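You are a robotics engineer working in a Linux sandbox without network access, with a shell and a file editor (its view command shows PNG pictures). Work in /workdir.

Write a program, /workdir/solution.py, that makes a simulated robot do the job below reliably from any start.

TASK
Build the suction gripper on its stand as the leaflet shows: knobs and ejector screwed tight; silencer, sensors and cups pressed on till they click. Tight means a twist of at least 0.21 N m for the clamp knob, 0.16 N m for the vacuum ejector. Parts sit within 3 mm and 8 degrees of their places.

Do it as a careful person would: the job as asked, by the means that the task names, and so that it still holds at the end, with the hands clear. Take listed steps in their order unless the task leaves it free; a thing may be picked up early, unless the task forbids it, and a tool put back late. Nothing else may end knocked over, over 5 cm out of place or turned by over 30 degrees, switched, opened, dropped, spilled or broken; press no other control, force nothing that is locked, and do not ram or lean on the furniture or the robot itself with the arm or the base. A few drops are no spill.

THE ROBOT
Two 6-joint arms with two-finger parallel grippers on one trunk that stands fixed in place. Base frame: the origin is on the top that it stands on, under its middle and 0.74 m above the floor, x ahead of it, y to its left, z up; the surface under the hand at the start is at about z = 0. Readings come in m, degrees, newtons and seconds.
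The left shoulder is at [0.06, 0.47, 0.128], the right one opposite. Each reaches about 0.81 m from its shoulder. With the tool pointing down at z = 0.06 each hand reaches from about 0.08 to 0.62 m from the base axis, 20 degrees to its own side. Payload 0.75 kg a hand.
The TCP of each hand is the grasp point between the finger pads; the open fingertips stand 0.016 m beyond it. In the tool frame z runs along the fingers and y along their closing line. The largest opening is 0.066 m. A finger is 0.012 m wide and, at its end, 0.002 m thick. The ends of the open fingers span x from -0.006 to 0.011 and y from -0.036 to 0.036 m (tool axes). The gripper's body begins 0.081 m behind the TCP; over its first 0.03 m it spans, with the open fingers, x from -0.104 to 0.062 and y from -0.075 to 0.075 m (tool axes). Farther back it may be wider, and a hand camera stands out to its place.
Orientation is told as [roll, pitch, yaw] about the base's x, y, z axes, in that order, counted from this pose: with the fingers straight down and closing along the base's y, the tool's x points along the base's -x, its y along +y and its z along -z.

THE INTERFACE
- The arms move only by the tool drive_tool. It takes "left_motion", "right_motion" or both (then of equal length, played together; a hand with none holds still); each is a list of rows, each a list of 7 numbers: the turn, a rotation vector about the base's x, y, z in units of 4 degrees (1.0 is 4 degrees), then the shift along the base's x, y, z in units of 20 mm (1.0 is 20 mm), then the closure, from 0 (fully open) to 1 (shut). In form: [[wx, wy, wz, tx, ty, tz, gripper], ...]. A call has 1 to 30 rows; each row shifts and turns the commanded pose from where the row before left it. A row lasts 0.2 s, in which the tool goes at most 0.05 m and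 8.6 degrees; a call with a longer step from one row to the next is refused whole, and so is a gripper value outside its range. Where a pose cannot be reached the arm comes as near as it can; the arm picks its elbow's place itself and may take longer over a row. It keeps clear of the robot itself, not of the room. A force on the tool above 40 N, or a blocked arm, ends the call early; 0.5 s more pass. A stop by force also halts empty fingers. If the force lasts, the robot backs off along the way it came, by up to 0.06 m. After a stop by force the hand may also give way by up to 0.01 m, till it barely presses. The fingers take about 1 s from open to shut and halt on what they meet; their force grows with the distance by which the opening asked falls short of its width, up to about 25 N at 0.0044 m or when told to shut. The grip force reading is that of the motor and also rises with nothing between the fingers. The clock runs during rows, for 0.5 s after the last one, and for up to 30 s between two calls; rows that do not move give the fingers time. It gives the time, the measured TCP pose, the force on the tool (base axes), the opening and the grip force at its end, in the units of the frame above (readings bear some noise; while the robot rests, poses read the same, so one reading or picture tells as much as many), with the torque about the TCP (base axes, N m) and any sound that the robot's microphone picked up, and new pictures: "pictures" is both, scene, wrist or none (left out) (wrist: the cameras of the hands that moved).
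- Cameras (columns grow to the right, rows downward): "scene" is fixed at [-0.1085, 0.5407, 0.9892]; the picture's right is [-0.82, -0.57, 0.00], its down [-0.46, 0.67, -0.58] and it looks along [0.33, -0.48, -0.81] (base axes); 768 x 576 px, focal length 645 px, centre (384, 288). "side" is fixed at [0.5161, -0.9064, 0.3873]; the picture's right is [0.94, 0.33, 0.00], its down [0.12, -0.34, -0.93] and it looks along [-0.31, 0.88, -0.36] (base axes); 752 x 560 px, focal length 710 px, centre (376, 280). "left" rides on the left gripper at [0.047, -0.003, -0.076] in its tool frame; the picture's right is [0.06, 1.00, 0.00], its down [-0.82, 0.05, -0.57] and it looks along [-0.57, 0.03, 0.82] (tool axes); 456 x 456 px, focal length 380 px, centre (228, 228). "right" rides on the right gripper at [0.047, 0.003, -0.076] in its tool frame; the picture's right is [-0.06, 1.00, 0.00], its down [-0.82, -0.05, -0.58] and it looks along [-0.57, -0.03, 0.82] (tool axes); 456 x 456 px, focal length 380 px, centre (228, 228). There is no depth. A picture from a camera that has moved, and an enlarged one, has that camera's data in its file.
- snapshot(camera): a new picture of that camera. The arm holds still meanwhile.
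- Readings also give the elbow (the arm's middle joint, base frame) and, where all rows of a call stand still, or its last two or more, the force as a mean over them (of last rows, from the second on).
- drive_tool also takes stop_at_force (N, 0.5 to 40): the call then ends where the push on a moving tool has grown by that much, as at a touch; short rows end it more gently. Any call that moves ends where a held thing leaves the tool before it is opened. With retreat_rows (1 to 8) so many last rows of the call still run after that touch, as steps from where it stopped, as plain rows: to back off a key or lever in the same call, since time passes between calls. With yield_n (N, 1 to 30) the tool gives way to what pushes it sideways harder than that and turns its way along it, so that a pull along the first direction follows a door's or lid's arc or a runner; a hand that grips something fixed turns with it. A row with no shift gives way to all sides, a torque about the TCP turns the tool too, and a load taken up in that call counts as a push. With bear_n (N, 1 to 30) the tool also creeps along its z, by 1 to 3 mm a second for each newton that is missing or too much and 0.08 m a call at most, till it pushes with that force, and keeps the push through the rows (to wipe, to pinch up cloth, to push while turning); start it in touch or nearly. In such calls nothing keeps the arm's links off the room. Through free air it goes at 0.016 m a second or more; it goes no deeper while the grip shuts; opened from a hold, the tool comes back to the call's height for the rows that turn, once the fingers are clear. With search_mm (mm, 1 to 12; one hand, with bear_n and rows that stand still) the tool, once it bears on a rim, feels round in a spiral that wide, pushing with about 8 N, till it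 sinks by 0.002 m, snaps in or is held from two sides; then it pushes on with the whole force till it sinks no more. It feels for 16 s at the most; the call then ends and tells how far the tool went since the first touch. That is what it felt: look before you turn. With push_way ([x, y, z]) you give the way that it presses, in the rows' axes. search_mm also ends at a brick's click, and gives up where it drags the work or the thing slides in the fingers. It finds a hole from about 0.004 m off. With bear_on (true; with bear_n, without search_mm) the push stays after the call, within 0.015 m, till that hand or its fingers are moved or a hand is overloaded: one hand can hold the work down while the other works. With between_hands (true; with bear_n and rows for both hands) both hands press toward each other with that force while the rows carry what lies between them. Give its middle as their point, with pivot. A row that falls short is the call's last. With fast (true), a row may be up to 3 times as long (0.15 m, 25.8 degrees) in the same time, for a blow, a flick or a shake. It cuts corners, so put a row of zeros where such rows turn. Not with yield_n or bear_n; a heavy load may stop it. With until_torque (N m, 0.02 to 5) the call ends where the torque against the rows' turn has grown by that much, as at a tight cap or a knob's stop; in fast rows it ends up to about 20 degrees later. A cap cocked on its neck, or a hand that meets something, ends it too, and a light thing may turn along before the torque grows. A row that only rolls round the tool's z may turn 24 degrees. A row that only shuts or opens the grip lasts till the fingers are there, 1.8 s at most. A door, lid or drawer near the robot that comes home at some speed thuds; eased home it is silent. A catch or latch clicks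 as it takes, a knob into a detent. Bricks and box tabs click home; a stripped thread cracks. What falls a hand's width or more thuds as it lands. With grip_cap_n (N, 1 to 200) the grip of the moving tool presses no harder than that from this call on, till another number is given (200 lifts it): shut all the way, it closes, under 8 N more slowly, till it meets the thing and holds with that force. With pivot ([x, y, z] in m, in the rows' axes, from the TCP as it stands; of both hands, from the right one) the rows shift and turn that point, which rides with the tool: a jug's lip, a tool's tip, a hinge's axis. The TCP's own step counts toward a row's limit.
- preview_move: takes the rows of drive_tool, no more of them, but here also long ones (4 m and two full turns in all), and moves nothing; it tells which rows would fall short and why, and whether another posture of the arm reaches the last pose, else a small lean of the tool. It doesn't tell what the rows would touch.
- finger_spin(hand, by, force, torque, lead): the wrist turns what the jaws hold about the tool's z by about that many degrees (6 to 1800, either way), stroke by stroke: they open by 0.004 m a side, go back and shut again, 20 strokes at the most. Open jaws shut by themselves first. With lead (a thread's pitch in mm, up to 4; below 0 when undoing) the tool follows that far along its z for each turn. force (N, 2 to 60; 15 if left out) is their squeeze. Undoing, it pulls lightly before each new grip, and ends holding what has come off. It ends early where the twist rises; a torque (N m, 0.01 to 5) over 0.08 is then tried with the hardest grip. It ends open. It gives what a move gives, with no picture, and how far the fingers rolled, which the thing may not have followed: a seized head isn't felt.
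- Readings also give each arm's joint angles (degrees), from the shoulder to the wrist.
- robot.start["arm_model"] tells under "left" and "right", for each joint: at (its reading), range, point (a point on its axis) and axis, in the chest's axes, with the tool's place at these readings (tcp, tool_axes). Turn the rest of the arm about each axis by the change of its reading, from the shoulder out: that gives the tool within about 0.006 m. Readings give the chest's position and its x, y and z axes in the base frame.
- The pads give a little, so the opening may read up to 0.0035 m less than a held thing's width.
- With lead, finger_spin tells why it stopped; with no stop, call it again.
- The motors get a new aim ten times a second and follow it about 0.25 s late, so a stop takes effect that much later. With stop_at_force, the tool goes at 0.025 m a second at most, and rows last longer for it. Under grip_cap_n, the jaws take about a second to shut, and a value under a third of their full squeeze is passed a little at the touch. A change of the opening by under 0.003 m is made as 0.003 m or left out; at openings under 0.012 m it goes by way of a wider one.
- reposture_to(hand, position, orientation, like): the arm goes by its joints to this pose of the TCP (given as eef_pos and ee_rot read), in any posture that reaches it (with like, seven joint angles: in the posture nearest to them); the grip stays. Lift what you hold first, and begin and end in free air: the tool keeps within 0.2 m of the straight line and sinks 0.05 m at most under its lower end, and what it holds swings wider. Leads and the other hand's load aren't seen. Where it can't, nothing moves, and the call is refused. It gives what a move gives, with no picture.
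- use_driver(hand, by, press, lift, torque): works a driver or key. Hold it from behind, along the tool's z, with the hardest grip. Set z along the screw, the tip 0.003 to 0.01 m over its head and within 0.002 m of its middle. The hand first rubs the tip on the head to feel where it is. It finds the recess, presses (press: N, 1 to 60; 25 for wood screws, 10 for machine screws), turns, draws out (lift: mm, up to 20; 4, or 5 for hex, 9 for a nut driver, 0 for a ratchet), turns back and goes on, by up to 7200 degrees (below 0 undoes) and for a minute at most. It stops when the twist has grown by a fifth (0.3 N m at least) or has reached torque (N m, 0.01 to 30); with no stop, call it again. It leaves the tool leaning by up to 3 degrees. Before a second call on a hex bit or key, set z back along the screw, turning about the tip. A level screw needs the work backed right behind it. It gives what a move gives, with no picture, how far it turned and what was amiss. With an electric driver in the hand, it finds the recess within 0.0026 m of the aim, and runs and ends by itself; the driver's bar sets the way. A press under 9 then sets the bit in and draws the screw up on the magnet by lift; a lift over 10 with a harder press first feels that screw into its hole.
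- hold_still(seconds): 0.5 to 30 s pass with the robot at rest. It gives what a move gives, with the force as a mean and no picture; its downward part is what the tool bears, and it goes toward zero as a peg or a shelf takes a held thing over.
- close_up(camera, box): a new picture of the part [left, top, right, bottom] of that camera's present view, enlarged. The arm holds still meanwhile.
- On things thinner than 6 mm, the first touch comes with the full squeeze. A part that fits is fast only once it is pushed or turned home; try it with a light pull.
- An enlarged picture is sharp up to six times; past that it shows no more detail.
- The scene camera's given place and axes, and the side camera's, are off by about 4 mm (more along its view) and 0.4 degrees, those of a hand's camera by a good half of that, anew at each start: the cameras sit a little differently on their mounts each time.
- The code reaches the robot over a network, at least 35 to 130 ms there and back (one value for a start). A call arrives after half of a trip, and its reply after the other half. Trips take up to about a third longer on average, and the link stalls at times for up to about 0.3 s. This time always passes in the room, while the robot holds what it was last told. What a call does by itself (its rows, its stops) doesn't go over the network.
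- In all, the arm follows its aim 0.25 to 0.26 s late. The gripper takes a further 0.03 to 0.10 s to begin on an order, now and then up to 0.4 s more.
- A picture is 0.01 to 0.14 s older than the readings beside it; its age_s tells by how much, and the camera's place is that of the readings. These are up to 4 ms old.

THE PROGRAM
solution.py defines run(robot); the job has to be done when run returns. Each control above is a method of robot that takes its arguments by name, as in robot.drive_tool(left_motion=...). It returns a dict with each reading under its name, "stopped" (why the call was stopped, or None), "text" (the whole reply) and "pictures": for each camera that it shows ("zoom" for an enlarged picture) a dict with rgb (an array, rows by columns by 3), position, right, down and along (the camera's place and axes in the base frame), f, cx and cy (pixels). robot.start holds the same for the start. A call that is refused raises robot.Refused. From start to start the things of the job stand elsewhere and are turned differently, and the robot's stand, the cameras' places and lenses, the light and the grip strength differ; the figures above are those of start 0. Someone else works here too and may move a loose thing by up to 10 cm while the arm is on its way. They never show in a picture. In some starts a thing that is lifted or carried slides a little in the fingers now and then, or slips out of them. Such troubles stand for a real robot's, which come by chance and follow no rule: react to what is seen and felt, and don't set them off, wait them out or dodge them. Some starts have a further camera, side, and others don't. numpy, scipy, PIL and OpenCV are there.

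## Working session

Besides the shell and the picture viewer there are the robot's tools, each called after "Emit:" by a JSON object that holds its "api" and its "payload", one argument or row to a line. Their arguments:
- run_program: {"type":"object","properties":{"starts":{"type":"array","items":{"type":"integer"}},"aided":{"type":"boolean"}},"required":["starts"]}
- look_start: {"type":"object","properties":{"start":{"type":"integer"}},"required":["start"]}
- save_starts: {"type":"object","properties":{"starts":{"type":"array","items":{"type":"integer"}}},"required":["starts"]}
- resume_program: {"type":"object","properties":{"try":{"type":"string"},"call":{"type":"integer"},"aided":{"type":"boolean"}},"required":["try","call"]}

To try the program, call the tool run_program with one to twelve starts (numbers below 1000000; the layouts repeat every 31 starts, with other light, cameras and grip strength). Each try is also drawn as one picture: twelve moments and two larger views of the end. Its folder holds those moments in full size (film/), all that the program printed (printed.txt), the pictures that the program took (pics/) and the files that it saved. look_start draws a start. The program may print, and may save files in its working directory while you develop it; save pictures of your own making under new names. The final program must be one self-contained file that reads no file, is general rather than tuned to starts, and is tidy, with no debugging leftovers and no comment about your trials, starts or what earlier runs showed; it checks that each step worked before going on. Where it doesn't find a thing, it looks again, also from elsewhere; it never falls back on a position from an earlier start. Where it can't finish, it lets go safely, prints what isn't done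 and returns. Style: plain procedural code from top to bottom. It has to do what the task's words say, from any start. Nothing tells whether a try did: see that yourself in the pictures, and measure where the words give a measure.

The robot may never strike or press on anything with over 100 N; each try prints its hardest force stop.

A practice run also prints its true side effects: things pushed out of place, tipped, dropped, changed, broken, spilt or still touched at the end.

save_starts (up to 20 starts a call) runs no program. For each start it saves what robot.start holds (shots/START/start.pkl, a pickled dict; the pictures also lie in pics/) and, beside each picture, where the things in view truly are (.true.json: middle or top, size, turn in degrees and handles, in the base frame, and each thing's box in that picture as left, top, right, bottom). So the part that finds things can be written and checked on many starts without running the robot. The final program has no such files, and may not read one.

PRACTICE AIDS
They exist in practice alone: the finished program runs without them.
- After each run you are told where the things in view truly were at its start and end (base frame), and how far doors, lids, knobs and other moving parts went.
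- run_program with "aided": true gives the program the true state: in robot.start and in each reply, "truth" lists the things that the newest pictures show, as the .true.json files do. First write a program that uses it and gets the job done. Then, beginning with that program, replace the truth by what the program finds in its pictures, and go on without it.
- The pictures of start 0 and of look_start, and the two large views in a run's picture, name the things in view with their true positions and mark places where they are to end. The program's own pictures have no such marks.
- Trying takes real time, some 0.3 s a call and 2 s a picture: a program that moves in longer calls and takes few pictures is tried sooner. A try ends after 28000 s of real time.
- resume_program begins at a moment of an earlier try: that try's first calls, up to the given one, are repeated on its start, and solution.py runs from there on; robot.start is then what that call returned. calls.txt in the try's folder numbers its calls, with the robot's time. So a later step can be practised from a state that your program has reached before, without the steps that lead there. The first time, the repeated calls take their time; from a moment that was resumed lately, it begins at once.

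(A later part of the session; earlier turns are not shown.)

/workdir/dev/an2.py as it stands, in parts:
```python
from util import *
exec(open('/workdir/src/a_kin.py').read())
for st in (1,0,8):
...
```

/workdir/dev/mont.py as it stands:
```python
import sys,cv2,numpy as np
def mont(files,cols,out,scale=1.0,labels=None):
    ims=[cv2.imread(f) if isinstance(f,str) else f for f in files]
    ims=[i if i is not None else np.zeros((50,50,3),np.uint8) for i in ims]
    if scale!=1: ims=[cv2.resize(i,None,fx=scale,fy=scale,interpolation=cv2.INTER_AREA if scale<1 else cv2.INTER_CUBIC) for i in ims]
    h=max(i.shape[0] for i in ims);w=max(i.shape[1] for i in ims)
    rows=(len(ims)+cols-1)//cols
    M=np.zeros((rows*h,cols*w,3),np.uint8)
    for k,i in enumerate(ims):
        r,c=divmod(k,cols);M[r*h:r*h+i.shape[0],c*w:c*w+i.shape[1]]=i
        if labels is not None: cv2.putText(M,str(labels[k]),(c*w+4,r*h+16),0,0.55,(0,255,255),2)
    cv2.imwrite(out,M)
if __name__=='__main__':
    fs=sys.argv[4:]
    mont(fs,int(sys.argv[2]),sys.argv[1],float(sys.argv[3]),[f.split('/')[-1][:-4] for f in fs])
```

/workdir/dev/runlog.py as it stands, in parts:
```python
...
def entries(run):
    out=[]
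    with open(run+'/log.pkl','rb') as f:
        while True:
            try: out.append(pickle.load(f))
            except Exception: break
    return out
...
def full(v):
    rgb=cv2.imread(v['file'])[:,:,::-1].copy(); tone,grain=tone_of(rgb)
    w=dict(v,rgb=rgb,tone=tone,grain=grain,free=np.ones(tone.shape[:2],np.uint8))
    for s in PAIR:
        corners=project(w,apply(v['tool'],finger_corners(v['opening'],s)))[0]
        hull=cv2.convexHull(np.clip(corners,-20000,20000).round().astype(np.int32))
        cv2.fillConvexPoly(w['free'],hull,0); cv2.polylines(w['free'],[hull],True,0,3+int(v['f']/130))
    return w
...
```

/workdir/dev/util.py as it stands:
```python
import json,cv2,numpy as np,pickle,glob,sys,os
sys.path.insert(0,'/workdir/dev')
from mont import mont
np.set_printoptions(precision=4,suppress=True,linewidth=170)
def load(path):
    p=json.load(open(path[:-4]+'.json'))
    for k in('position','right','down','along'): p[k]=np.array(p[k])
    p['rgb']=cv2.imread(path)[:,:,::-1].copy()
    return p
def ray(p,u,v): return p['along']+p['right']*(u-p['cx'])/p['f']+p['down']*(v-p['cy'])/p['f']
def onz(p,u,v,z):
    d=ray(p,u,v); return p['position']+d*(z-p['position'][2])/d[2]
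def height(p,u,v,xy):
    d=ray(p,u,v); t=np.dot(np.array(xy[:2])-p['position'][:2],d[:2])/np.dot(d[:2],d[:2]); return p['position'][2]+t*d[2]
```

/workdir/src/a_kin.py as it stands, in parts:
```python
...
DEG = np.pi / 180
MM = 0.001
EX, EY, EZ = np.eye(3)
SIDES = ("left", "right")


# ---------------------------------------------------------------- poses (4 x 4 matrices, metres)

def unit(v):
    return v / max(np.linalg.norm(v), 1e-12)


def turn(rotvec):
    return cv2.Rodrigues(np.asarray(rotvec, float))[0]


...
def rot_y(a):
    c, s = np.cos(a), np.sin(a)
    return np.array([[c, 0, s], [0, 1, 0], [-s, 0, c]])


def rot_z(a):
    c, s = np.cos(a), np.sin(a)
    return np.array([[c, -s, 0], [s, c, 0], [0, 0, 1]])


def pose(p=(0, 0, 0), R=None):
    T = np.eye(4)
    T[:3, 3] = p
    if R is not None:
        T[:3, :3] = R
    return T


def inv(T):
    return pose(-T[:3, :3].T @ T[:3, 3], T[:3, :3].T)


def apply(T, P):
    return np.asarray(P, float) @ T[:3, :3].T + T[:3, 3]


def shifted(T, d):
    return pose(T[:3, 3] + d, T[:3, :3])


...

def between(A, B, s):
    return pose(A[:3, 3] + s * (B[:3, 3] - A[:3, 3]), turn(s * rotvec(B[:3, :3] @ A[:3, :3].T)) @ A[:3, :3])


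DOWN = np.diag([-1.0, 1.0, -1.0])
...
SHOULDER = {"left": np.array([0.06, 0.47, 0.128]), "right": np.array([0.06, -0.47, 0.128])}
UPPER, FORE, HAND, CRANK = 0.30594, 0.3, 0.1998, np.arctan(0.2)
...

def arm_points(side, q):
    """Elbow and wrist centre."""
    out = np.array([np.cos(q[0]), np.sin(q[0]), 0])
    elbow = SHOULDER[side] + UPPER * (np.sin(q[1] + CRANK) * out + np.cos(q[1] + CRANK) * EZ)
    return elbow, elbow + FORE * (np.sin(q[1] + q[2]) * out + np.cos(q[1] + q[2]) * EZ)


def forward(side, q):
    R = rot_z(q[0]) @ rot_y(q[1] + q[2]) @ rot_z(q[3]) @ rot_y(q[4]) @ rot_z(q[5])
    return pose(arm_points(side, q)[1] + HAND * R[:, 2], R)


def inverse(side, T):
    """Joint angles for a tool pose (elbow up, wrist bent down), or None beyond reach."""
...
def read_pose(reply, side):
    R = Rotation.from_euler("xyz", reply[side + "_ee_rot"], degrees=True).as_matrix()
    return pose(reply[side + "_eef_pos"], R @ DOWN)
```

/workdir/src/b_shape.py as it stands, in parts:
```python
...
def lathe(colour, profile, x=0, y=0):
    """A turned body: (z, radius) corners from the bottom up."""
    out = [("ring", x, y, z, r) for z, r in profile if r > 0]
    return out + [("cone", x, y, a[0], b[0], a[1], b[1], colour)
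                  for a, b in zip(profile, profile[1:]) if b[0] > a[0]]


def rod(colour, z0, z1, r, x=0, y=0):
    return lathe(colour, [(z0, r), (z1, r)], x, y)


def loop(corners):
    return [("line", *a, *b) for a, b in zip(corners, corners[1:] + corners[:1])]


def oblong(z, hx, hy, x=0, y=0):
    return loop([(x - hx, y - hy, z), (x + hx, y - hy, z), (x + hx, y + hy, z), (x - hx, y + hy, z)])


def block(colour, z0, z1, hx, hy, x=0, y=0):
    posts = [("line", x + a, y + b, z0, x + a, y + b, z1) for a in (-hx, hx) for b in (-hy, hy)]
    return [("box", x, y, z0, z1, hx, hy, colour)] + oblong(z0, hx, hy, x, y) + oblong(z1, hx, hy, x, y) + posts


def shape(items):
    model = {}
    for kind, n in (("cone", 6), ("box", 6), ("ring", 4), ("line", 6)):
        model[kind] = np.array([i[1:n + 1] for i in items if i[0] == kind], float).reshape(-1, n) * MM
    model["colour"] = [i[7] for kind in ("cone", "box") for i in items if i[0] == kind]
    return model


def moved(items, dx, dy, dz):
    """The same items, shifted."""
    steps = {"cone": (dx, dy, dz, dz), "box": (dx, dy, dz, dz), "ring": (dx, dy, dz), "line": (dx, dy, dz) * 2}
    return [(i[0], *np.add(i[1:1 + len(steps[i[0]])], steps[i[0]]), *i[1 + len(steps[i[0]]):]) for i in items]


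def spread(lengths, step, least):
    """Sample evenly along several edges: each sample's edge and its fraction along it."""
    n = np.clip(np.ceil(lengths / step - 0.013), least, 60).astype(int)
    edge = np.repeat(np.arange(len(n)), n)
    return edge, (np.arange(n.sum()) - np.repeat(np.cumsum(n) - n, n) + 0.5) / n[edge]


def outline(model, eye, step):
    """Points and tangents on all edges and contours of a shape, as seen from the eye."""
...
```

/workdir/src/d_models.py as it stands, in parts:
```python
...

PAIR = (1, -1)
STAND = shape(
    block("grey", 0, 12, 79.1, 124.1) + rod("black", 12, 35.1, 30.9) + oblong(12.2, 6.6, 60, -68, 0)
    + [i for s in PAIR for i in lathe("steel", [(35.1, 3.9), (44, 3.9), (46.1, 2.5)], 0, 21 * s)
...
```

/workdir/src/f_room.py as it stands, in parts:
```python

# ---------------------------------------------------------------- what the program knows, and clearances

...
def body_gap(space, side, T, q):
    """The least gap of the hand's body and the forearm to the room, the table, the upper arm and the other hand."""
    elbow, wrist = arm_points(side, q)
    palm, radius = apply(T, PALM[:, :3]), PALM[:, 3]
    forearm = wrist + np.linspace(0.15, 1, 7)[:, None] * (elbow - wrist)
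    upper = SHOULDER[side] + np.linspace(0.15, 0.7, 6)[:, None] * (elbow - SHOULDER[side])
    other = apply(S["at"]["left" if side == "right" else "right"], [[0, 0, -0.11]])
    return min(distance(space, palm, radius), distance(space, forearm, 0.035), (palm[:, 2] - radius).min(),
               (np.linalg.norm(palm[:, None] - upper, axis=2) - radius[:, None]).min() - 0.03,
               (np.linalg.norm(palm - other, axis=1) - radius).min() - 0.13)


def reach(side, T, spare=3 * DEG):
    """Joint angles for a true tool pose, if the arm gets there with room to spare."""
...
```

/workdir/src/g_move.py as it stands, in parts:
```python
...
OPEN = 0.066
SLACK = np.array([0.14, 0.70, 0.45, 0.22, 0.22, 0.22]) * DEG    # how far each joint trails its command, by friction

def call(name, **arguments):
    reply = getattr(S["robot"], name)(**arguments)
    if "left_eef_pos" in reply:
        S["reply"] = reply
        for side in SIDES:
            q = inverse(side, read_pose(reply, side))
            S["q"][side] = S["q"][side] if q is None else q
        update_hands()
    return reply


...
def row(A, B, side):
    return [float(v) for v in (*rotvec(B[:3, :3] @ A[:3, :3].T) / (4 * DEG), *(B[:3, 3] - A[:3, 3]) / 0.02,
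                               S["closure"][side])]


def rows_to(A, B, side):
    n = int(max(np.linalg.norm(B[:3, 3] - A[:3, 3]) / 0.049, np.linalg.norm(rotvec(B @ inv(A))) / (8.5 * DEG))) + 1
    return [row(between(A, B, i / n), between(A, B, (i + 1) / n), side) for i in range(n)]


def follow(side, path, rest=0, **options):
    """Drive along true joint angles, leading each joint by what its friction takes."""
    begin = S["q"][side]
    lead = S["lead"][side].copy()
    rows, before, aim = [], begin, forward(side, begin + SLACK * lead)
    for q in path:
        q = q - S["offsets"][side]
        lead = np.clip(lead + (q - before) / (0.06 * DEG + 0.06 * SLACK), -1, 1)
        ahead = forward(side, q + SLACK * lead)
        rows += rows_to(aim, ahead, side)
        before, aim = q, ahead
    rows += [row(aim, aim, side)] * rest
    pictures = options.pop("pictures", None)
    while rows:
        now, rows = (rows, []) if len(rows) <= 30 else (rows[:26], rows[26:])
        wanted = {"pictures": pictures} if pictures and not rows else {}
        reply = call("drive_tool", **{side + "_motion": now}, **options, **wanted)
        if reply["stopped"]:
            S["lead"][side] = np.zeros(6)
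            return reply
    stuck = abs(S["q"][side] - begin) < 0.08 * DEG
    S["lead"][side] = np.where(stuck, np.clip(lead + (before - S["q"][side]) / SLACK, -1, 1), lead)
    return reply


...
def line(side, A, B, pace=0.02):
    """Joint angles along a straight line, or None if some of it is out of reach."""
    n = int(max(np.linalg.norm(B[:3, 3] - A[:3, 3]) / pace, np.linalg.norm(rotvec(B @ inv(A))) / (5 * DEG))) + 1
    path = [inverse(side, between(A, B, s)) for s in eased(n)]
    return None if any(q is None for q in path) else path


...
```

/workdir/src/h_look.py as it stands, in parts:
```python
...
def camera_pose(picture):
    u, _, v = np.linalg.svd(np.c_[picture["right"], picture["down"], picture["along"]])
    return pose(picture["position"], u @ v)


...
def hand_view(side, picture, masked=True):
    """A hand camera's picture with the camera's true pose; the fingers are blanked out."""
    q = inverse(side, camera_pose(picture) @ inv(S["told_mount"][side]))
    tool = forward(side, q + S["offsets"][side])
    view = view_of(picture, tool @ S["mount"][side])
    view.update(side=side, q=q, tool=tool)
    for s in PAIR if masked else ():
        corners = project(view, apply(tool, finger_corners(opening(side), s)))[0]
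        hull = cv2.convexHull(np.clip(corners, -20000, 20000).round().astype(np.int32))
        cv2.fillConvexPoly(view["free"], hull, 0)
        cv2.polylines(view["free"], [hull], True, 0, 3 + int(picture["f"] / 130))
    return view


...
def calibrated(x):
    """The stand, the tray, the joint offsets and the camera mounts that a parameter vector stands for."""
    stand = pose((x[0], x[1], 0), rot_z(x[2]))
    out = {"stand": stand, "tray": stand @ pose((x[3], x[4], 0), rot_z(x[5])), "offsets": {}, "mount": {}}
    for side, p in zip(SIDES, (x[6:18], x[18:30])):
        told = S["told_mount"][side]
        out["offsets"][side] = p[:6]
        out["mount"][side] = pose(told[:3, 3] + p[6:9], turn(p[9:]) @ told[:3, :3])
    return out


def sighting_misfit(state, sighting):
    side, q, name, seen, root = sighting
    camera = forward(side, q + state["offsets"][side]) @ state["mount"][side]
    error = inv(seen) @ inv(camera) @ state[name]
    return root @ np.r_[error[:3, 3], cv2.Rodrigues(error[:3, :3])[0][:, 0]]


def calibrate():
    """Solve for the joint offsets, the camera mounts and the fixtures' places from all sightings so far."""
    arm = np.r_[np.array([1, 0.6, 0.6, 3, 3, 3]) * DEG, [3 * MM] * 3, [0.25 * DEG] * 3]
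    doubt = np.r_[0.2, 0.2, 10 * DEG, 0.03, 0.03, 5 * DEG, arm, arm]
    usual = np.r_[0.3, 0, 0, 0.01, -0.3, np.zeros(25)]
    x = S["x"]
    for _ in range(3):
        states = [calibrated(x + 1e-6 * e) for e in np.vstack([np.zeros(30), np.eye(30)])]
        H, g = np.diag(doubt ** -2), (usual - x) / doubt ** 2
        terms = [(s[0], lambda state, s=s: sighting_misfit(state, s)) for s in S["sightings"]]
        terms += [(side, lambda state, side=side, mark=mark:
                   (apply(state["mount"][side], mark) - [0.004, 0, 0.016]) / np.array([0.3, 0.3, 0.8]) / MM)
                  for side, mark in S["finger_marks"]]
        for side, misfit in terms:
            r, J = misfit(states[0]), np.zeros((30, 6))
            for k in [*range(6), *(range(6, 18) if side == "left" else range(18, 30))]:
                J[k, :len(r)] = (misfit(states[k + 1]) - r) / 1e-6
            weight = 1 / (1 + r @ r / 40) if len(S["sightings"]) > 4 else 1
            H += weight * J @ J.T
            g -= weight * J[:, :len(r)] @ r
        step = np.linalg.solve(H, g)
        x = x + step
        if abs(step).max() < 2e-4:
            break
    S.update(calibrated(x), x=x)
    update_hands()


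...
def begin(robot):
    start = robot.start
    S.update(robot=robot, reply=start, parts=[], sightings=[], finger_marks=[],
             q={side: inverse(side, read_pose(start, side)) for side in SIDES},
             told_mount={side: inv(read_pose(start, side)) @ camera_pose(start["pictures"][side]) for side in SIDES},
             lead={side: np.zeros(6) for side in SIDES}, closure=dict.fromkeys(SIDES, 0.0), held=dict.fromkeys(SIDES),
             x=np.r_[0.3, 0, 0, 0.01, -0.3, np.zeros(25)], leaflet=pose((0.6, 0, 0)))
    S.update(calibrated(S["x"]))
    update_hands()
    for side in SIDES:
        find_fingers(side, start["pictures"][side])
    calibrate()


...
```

```bash
cd /workdir && cat > dev/an5.py <<'EOF'
from runlog import *
from scipy.optimize import least_squares
def levers(side,q):
    def V(q):
        e,w=arm_points(side,q); T=forward(side,q); return np.array([e[2],w[2],T[2,2],T[2,0]])
    return np.array([(V(q+1e-5*e)-V(q))/1e-5 for e in np.eye(6)])
sets=[]
for run in sys.argv[1:]:
  for side in SIDES:
    D=[]; R=np.eye(3); p=np.zeros(3)
    es=entries(run); leads={e[1]:e[6] for e in es if e[0]=='call'}
    for e in es:
        if e[0]=='call' and e[2]=='drive_tool' and side+'_motion' in e[3]:
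            for r in e[3][side+'_motion']: R=turn(np.array(r[:3])*4*DEG)@R; p=p+np.array(r[3:6])*.02
            if not np.any(r[:6]) and e[1]+1 in leads:
                q=inverse(side,read_pose(e[4],side)); D.append((R.copy(),p.copy(),q,leads[e[1]+1][side],levers(side,q)))
    st=pickle.load(open('shots/%s/start.pkl'%run.split('start')[1],'rb')); print(st[side+'_ee_rot'],st[side+'_eef_pos'])
    sets.append((side,D,read_pose(st,side)))
def res(x):
    out=[]
    for i,(side,D,T0) in enumerate(sets):
      y=x[16+6*i:22+6*i]
      for R,p,q,l,L in D:
        qc=inverse(side,pose(T0[:3,3]+y[:3]*MM+p,R@turn(y[3:6]*DEG)@T0[:3,:3]))
        out.append((qc-q)/DEG-x[:6]*l-np.r_[0,L[1,:3]@x[6:9],L[2,1:3]@x[9:11],L[3,2]*x[11],L[4,2]*x[12]+x[13],0])
    return np.array(out)
x=least_squares(lambda x:np.r_[res(x).ravel(),x[6:16]*.02],np.zeros(16+6*len(sets)),loss='soft_l1',f_scale=.2).x
print(np.round(x[:16],2),'\n',np.round(x[16:].reshape(-1,6),2),res(x).std(0))
EOF
python3 dev/an5.py runs/006_start7 runs/006_start1
```

```text
[0.9, 0.5, -0.3] [0.2884, 0.0044, 0.23]
[-0.5, 0.5, 0.1] [0.3735, -0.3405, 0.2552]
[0.2, 0.8, 0.0] [0.3961, 0.4696, 0.2642]
[-0.3, 0.5, 0.0] [0.2696, -0.3553, 0.2702]
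[ 0.15  0.69  0.38  0.15  0.14  0.24  2.79  1.17  0.41  1.32 -0.04  0.43  0.38 -0.02 -0.    0.  ] 
 [[-0.57  0.83 10.32 -1.32 -0.59 -0.08]
 [-0.12  0.41  5.44  0.44 -0.89  0.  ]
 [-0.28 -0.3   4.97 -0.11 -0.94 -0.02]
 [-0.3  -0.15  3.16  0.39 -0.6   0.05]] [0.1152 0.2193 0.2209 0.1392 0.2105 0.2061]
```

```bash
cd /workdir && python3 dev/mont.py tmp/m1.png 8 0.42 $(for s in $(seq 0 30); do echo shots/$s/pics/000_right.png; done) && cat > dev/col.py <<'EOF'
from util import *
import collections
out=collections.defaultdict(list)
rng={'suction cup':(100,180),'cross arm':(185,240),'vacuum ejector':(-25,14),'pan sensor':(8,40),'stem spring':(35,70)}
for s in range(31):
    for cam in('left','right','scene','side'):
        f=f'shots/{s}/pics/000_{cam}.png'
        if not os.path.exists(f): continue
        im=cv2.imread(f); hsv=cv2.cvtColor(im.astype(np.float32)/255,cv2.COLOR_BGR2HSV)
        for t in json.load(open(f[:-4]+'.true.json'))['things']:
            if t['name'] not in rng or 'box' not in t: continue
            l,tp,r,b=t['box']; c=hsv[max(tp,0):b,max(l,0):r].reshape(-1,3).copy()
            if t['name']=='vacuum ejector': c[:,0]=(c[:,0]+180)%360-180
            k=(c[:,0]>rng[t['name']][0])&(c[:,0]<rng[t['name']][1])&(c[:,1]>.55 if t['name'] in('pan sensor','stem spring') else c[:,1]>.4)&(c[:,2]>.2)
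            if k.sum()>60: out[t['name']].append(np.median(c[k],0))
for k,v in out.items(): print(k,len(v),*np.round(np.percentile(v,[0,5,50,95,100],axis=0).T,2))
EOF
python3 dev/col.py
```

```text
stem spring 278 [42.26 44.06 46.99 50.81 55.89] [0.65 0.69 0.74 0.78 0.82] [0.31 0.37 0.47 0.63 0.76]
suction cup 295 [133.68 141.8  147.42 152.73 155.51] [0.46 0.53 0.62 0.67 0.69] [0.25 0.38 0.57 0.74 0.87]
cross arm 151 [205.45 208.15 210.73 212.96 214.11] [0.5  0.52 0.59 0.65 0.69] [0.27 0.39 0.65 0.81 0.96]
vacuum ejector 75 [0.59 1.16 3.57 5.29 5.71] [0.5  0.59 0.66 0.71 0.73] [0.35 0.4  0.56 0.69 0.81]
pan sensor 78 [24.49 25.11 26.77 28.64 36.52] [0.63 0.69 0.74 0.79 0.83] [0.31 0.37 0.61 0.78 0.85]
```

View /workdir/tmp/m1.png

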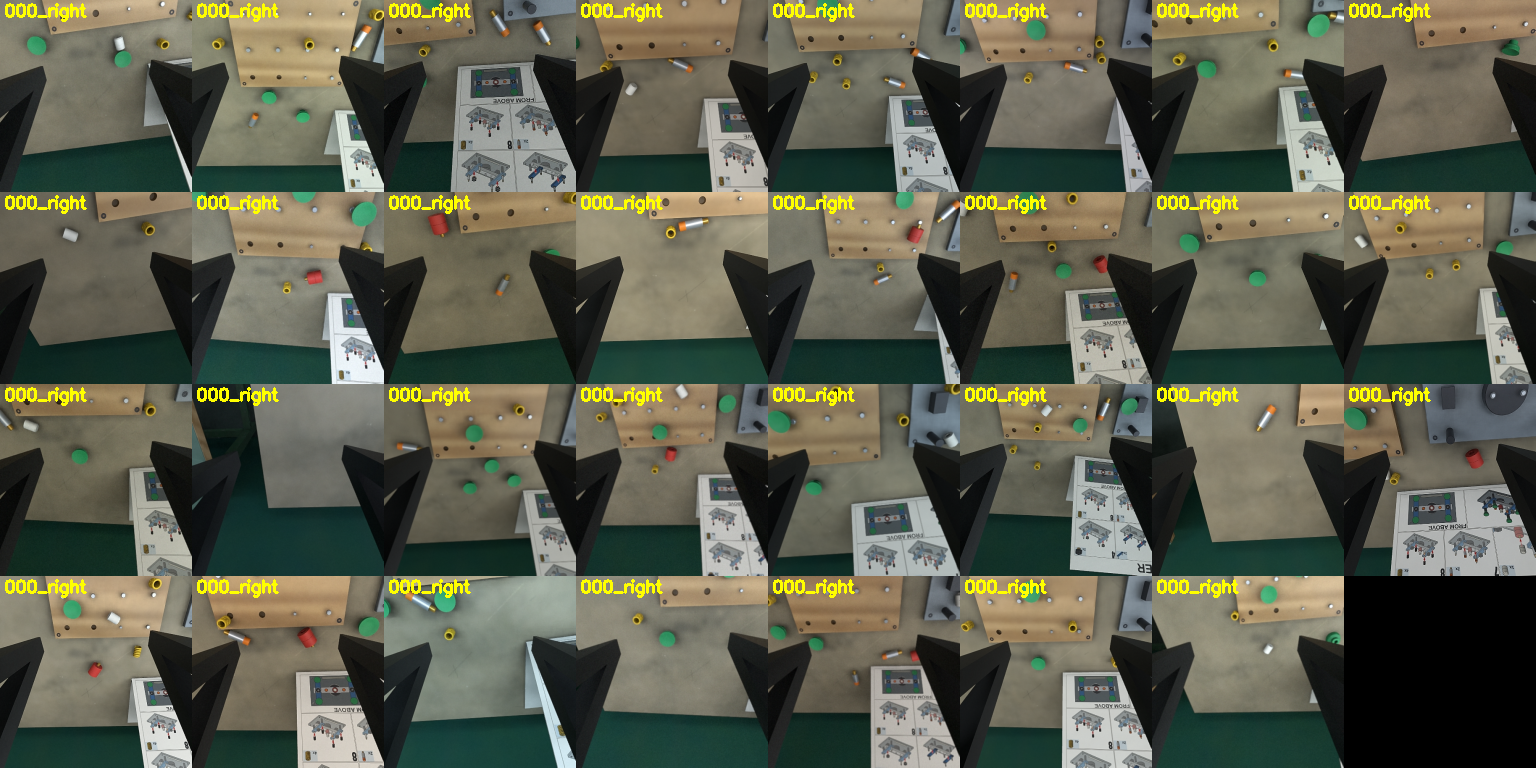

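```bash
cd /workdir
python3 - <<'EOF'
s=open('src/a_kin.py').read()
a=s.index('def arm_points'); 
s=s[:a]+'''def arm_points(q):
    """Elbow and wrist centre, from the shoulder."""
    out = np.array([np.cos(q[0]), np.sin(q[0]), 0])
    elbow = UPPER * (np.sin(q[1] + CRANK) * out + np.cos(q[1] + CRANK) * EZ)
    return elbow, elbow + FORE * (np.sin(q[1] + q[2]) * out + np.cos(q[1] + q[2]) * EZ)


def arm_pose(q):
    R = rot_z(q[0]) @ rot_y(q[1] + q[2]) @ rot_z(q[3]) @ rot_y(q[4]) @ rot_z(q[5])
    return pose(arm_points(q)[1] + HAND * R[:, 2], R)


def arm_angles(T):
    """Joint angles for a tool pose given from the shoulder (elbow up, wrist bent down), or None beyond reach."""
    w = T[:3, 3] - HAND * T[:3, 2]
    r, d = np.hypot(w[0], w[1]), np.linalg.norm(w)
    if not 0.05 < d < UPPER + FORE - 1e-4:
        return None
    upper = np.arctan2(r, w[2]) - np.arccos((UPPER ** 2 + d * d - FORE ** 2) / (2 * UPPER * d))
    fore = np.arctan2(r - UPPER * np.sin(upper), w[2] - UPPER * np.cos(upper))
    waist = np.arctan2(w[1], w[0])
    W = (rot_z(waist) @ rot_y(fore)).T @ T[:3, :3]
    return np.array([waist, upper - CRANK, fore - upper + CRANK, np.arctan2(W[1, 2], W[0, 2]),
                     np.arccos(np.clip(W[2, 2], -1, 1)), np.arctan2(W[2, 1], -W[2, 0])])


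def forward(side, q):
    """The true tool pose at true joint angles."""
    return S["base"][side] @ arm_pose(q)


def inverse(side, T):
    return arm_angles(inv(S["base"][side]) @ T)


def read_pose(reply, side):
    R = Rotation.from_euler("xyz", reply[side + "_ee_rot"], degrees=True).as_matrix()
    return pose(reply[side + "_eef_pos"], R @ DOWN)


def read_angles(side, T):
    """The motors' angles behind a tool pose as the robot tells it."""
    return arm_angles(shifted(T, -SHOULDER[side]))
'''
s=s.replace('''SIDES = ("left", "right")
''','''SIDES = ("left", "right")
PAIR = (1, -1)

S = {}    # all that the program knows about the robot and the room
''')
s=s.replace('''def between(A, B, s):''','''def angle(a, b):
    return float(np.arccos(np.clip(unit(a) @ unit(b), -1, 1)))


def between(A, B, s):''')
open('src/a_kin.py','w').write(s)

s=open('src/d_models.py').read()
s=s.replace("PAIR = (1, -1)\n","").replace('oblong(12.2, 6.6, 60, -68, 0)','block("white", 11, 12.2, 6.6, 60, -68, 0)[:1] + oblong(12.2, 6.6, 60, -68, 0)')
open('src/d_models.py','w').write(s)

s=open('src/b_shape.py').read()
s=s.replace('''    model["colour"] = [i[7] for kind in ("cone", "box") for i in items if i[0] == kind]
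    return model
''','''    model["colour"] = [i[7] for kind in ("cone", "box") for i in items if i[0] == kind]
    circle = np.c_[np.cos(np.arange(16) * np.pi / 8), np.sin(np.arange(16) * np.pi / 8)]
    square = np.sign(circle + 1e-3)
    model["hulls"] = np.array([np.vstack([np.c_[(x, y) + circle * r, np.full(16, z)] for z, r in ((z0, r0), (z1, r1))])
                               for x, y, z0, z1, r0, r1 in model["cone"]]
                              + [np.vstack([np.c_[(x, y) + square * (hx, hy), np.full(16, z)] for z in (z0, z1)])
                                 for x, y, z0, z1, hx, hy in model["box"]]).reshape(-1, 32, 3)
    corners = np.vstack([model["hulls"].reshape(-1, 3), model["line"].reshape(-1, 3)])
    model["middle"] = (corners.min(0) + corners.max(0)) / 2
    model["radius"] = np.linalg.norm(corners - model["middle"], axis=1).max()
    return model
''')
a=s.index('def moved('); b=s.index('def spread(')
s=s[:a]+s[b:]
s=s.replace('''def oblong(''','''def star(z, r, swell, corners, x=0, phase=0.0):
    """A closed line round an axis, with six lobes if it swells."""
    return loop([(x + (r + swell * np.cos(6 * a)) * np.cos(a), (r + swell * np.cos(6 * a)) * np.sin(a), z)
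                 for a in phase + np.arange(corners) * 2 * np.pi / corners])


def oblong(''')
open('src/b_shape.py','w').write(s)
EOF
cat > src/e_parts.py <<'EOF'

def part_kind(items, count, colour, rests, width, holds, entry, bulk=None, spins=None):
    """A kind of part. It stands on z = 0 as it is built in; rests are the tilts at which it can lie (degrees);
    a hold is (lean of the fingers against its axis, height on the axis, depth from the fingertips);
    entry is how far it goes onto its seat; spins are the turns about its axis that leave it the same."""
    model = shape(items)
    bulk = shape(bulk) if bulk else model
    return {"model": model, "bulk": bulk, "skin": outline(bulk, np.ones(3), 6 * MM)[0], "count": count,
            "colour": colour, "rests": np.array(rests) * DEG, "width": width * MM, "entry": entry * MM, "spins": spins,
            "holds": [(lean * DEG, height * MM, depth * MM) for leans, height, depths in holds
                      for lean in sorted({s * a for a in leans for s in PAIR}) for depth in depths]}


KINDS = {
    "spine": part_kind(
        block("white", 0, 20, 15, 108) + lathe("steel", [(20, 4.5), (31.3, 4.5), (32, 3.8)])
        + [i for s in PAIR for i in lathe("steel", [(20, 3.95), (45, 3.95), (46, 2.95)], 0, 85 * s)
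           + [("ring", 0, 44 * s, 20, 5)] + block("white", 20, 24.9, 15, 2.45, 0, 67.5 * s)
           + block("white", 20, 24.9, 15, 2.45, 0, 102.5 * s)],
        1, "white", [0], 30, [((0, 15, 30), 12, (8, 5))], 10, spins=(np.pi / 2, -np.pi / 2)),
    "cross arm": part_kind(
        block("blue", 0, 12, 73, 13) + [("ring", 0, 0, 12, 4.45)]
        + [i for x in (-58, 58) for i in lathe("steel", [(16, 4.95), (41.9, 4.95), (43, 3.85)], x)
           + lathe("brass", [(43, 3.5), (49.7, 3.5), (51, 2.35)], x) + [("cone", x, 0, 12, 16, 8.2, 8.2, "steel")]
           + star(12, 9.4, 0, 6, x, np.pi / 6) + star(16, 9.4, 0, 6, x, np.pi / 6)],
        2, "blue", [0], 26, [((0,), 10, (4.5,)), ((15,), 10.5, (3.7,)), ((30,), 11, (3,))], 26, spins=(0, np.pi)),
    "knob": part_kind(
        rod("brass", 0, 9.5, 8.1) + star(9.5, 14, 1.04, 36) + star(18.5, 14, 1.04, 36) + star(20, 12.6, 1.04, 36)
        + [("ring", 0, 0, 20, 4.75), ("cone", 0, 0, 9.5, 18.5, 12.9, 12.9, "black")]
        + [("cone", 11.4 * np.cos(a), 11.4 * np.sin(a), 9.5, 18.5, 3.6, 3.6, "black") for a in np.arange(6) * np.pi / 3],
        2, "black", [0, 54, 90, 180], 29, [((0,), 14, (8, 5)), ((25, 45), 14, (6, 4)), ((130,), 14, (2,))], 14,
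        bulk=rod("brass", 0, 9.5, 8.1) + rod("black", 9.5, 20, 15)),
    "ejector": part_kind(
        lathe("red", [(0, 13.9), (14.4, 13.9), (29.3, 13.9), (30, 13.2)]) + [("ring", 0, 0, 0, 5.5)]
        + lathe("brass", [(30, 3.5), (37, 3.5), (38, 2.6)]),
        1, "red", [90, 0], 28, [((0,), 20, (11, 6)), ((40, 45, 50, 90), 16, (8, 5))], 12),
    "silencer": part_kind(
        lathe("white", [(0, 9), (22, 9), (24, 7)]) + [("ring", 0, 0, 0, 4.7)],
        1, "white", [90, 0, 180], 18, [((0, 20), 15, (8, 5)), ((45, 52, 60, 90, 135), 14, (5, 3.5))], 8),
    "sensor": part_kind(
        lathe("brass", [(0, 3.7), (1.3, 5), (11, 5)]) + rod("steel", 11, 41, 8)
        + lathe("orange", [(41, 8), (52, 8), (53, 7)])[1:],
        2, "orange", [90], 16, [((0, 20), 44, (9,)), ((45, 52, 60), 41, (4.5, 3.5)), ((70, 90, 110), 30, (4.5,))], 11),
    "spring": part_kind(
        rod("yellow", 1.5, 24.5, 8.45) + [("ring", 0, 0, z, 5.3) for z in (0.5, 25.5)],
        4, "yellow", [0, 90], 17, [((0, 20, 35), 16, (9, 5)), ((45, 52, 60, 90), 14, (4.5, 3.5))], 35,
        bulk=rod("yellow", 0, 26, 8.6)),
    "cup": part_kind(
        lathe("green", [(0, 8.7), (10, 9), (12, 15), (14, 16), (16.1, 14.3), (24, 17.5)]) + [("ring", 0, 0, 0, 4.6)],
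        4, "green", [0, 59, 90, 180], 34, [((0, 15, 30, 45, 60), 20, (10, 6)), ((130,), 19, (2,))], 8),
}


def middle(part):
    return apply(part["T"], KINDS[part["kind"]]["model"]["middle"])


def tilt_of(T):
    return angle(T[:3, 2], EZ)


def level_at(p):
    """The height of what lies under a point: the stand's plate, the tray or the table."""
    for T, half, top in ((S["stand"], (0.08, 0.125), 0.012), (S["tray"], (0.09, 0.12), 0.014)):
        if (abs(apply(inv(T), p)[:2]) < half).all():
            return top
    return 0.0


def resting(kind, p, yaw, tilt):
    """The pose of a part that lies with its middle over a point."""
    R = rot_z(yaw) @ rot_y(tilt)
    centre = R @ KINDS[kind]["model"]["middle"]
    return pose((p[0] - centre[0], p[1] - centre[1], level_at(p) - (KINDS[kind]["skin"] @ R[2]).min()), R)
EOF
python3 - <<'EOF'
s=open('/workdir/src/f_room.py').read()
s=s.replace("S = {}\n\n\n","").replace("what the program knows, and clearances","clearances")
s=s.replace("elbow, wrist = arm_points(side, q)","elbow, wrist = apply(S[\"base\"][side], arm_points(q))")
open('/workdir/src/f_room.py','w').write(s)
s=open('/workdir/src/g_move.py').read()
s=s.replace("q = inverse(side, read_pose(reply, side))","q = read_angles(side, read_pose(reply, side))")
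a=s.index('def follow('); b=s.index('    rows += [row(aim')
s=s[:a]+'''def command(q, lead):
    """The pose to ask for, so that the soft joints come to rest at these readings."""
    T = arm_pose(q)
    swung = rot_z(q[0]) @ rot_y(q[1] + q[2])
    droop = [np.cross(axis, T[:3, 2])[2] for axis in (swung[:, 1], swung[:, 2], swung @ rot_z(q[3])[:, 1])]
    fore = np.sin(q[1] + q[2])
    sag = [0, 0.4 * droop[0] - 1.22 * np.sin(q[1] + CRANK) - 0.36 * fore, -0.39 * fore, 0.43 * droop[1],
           0.38 * droop[2], 0]
    return arm_pose(q + np.array(sag) * DEG + SLACK * lead)


def follow(side, path, rest=0, **options):
    """Drive along true joint angles, leading each joint by what its friction takes."""
    begin = S["q"][side]
    lead = S["lead"][side].copy()
    rows, before, aim = [], begin, command(begin, lead)
    for q in path:
        q = q - S["offsets"][side]
        lead = np.clip(lead + (q - before) / (0.06 * DEG + 0.06 * SLACK), -1, 1)
        ahead = command(q, lead)
        rows += rows_to(aim, ahead, side)
        before, aim = q, ahead
'''+s[b:]
s=s.replace("SLACK = np.array([0.14, 0.70, 0.45, 0.22, 0.22, 0.22])","SLACK = np.array([0.14, 0.68, 0.40, 0.17, 0.17, 0.22])")
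s=s.replace('''    return None if any(q is None for q in path) else path
''','''    if any(q is None for q in path) or abs(np.diff([inverse(side, A)] + path, axis=0)).max() > 0.6:
        return None
    return path
''')
open('/workdir/src/g_move.py','w').write(s)
s=open('/workdir/src/h_look.py').read()
s=s.replace('q = inverse(side, camera_pose(picture) @ inv(S["told_mount"][side]))','q = read_angles(side, camera_pose(picture) @ inv(S["told_mount"][side]))')
s=s.replace('q={side: inverse(side, read_pose(start, side))','q={side: read_angles(side, read_pose(start, side))')
s=s.replace('"offsets": {}, "mount": {}}\n    for side, p in zip(SIDES, (x[6:18], x[18:30])):','"offsets": {}, "mount": {},\n           "base": {}}\n    for side, p in zip(SIDES, (x[6:23], x[23:40])):')
s=s.replace('turn(p[9:]) @ told[:3, :3])\n','turn(p[9:12]) @ told[:3, :3])\n        out["base"][side] = pose(SHOULDER[side] + p[12:15], turn([p[15], p[16], 0]))\n')
s=s.replace('camera = forward(side, q + state["offsets"][side]) @ state["mount"][side]','camera = state["base"][side] @ arm_pose(q + state["offsets"][side]) @ state["mount"][side]')
s=s.replace('arm = np.r_[np.array([1, 0.6, 0.6, 3, 3, 3]) * DEG, [3 * MM] * 3, [0.25 * DEG] * 3]','arm = np.r_[np.array([1.2, 0.4, 0.4, 3, 3, 3]) * DEG, [3 * MM] * 3, [0.25 * DEG] * 3, 4 * MM, 4 * MM, MM,\n                [0.3 * DEG] * 2]')
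s=s.replace('doubt = np.r_[0.2, 0.2, 10 * DEG, 0.03, 0.03, 5 * DEG, arm, arm]','doubt = np.r_[0.2, 0.2, 3 * DEG, 0.01, 0.01, 2 * DEG, arm, arm]')
s=s.replace('np.zeros(25)','np.zeros(35)').replace('np.zeros(30), np.eye(30)','np.zeros(40), np.eye(40)').replace('np.zeros((30, 6))','np.zeros((40, 6))').replace('range(6, 18) if side == "left" else range(18, 30)','range(6, 23) if side == "left" else range(23, 40)')
open('/workdir/src/h_look.py','w').write(s)
EOF
cat dev/fake.py
```

```text
# crude kinematic stand-in for the robot: catches programming errors before a real try
import sys,os,pickle,json,glob,numpy as np
st=int(sys.argv[1]); start=pickle.load(open(f'/workdir/shots/{st}/start.pkl','rb'))
start['truth']=[t for f in glob.glob(f'/workdir/shots/{st}/pics/*.true.json') for t in json.load(open(f))['things']]
os.chdir('/workdir/tmp'); G={}; exec(open('/workdir/solution.py').read(),G)
class R:
    Refused=KeyError
    def __init__(s): s.start=start; s.T={k:G['read_pose'](start,k) for k in G['SIDES']}; s.M={k:G['inv'](s.T[k])@G['camera_pose'](start['pictures'][k]) for k in s.T}; s.t=0; s.w=dict(left=.066,right=.066)
    def pic(s,c):
        p=dict(start['pictures'][c])
        if c in s.T: T=s.T[c]@s.M[c]; p.update(position=T[:3,3],right=T[:3,0],down=T[:3,1],along=T[:3,2])
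        return p
    def rep(s,pics):
        r=dict(start); r['pictures']=pics; r['clock']=s.t
        for k,T in s.T.items(): r[k+'_eef_pos']=list(T[:3,3]); r[k+'_ee_rot']=list(G['Rotation'].from_matrix(T[:3,:3]@G['DOWN']).as_euler('xyz',degrees=True)); r[k+'_grip_width']=s.w[k]
        return r
    def drive_tool(s,pictures=None,**k):
        pics={}
        for side in s.T:
            for w in k.get(side+'_motion',[]):
                assert np.linalg.norm(w[:3])*4<8.6 and np.linalg.norm(w[3:6])*.02<.05 and len(k[side+'_motion'])<=30
                s.T[side]=G['pose'](s.T[side][:3,3]+np.array(w[3:6])*.02,G['turn'](np.array(w[:3])*4*np.pi/180)@s.T[side][:3,:3]); s.t+=.2; s.w[side]=.066*(1-w[6])
                if pictures: pics[side]=s.pic(side)
        s.t+=.6; return s.rep(pics)
    def snapshot(s,camera): return dict(pictures={camera:s.pic(camera)},stopped=None)
    def close_up(s,camera,box): return dict(pictures={'zoom':s.pic(camera)},stopped=None)
G['run'](R()); print(open('notes.txt').read()[-1500:])
```

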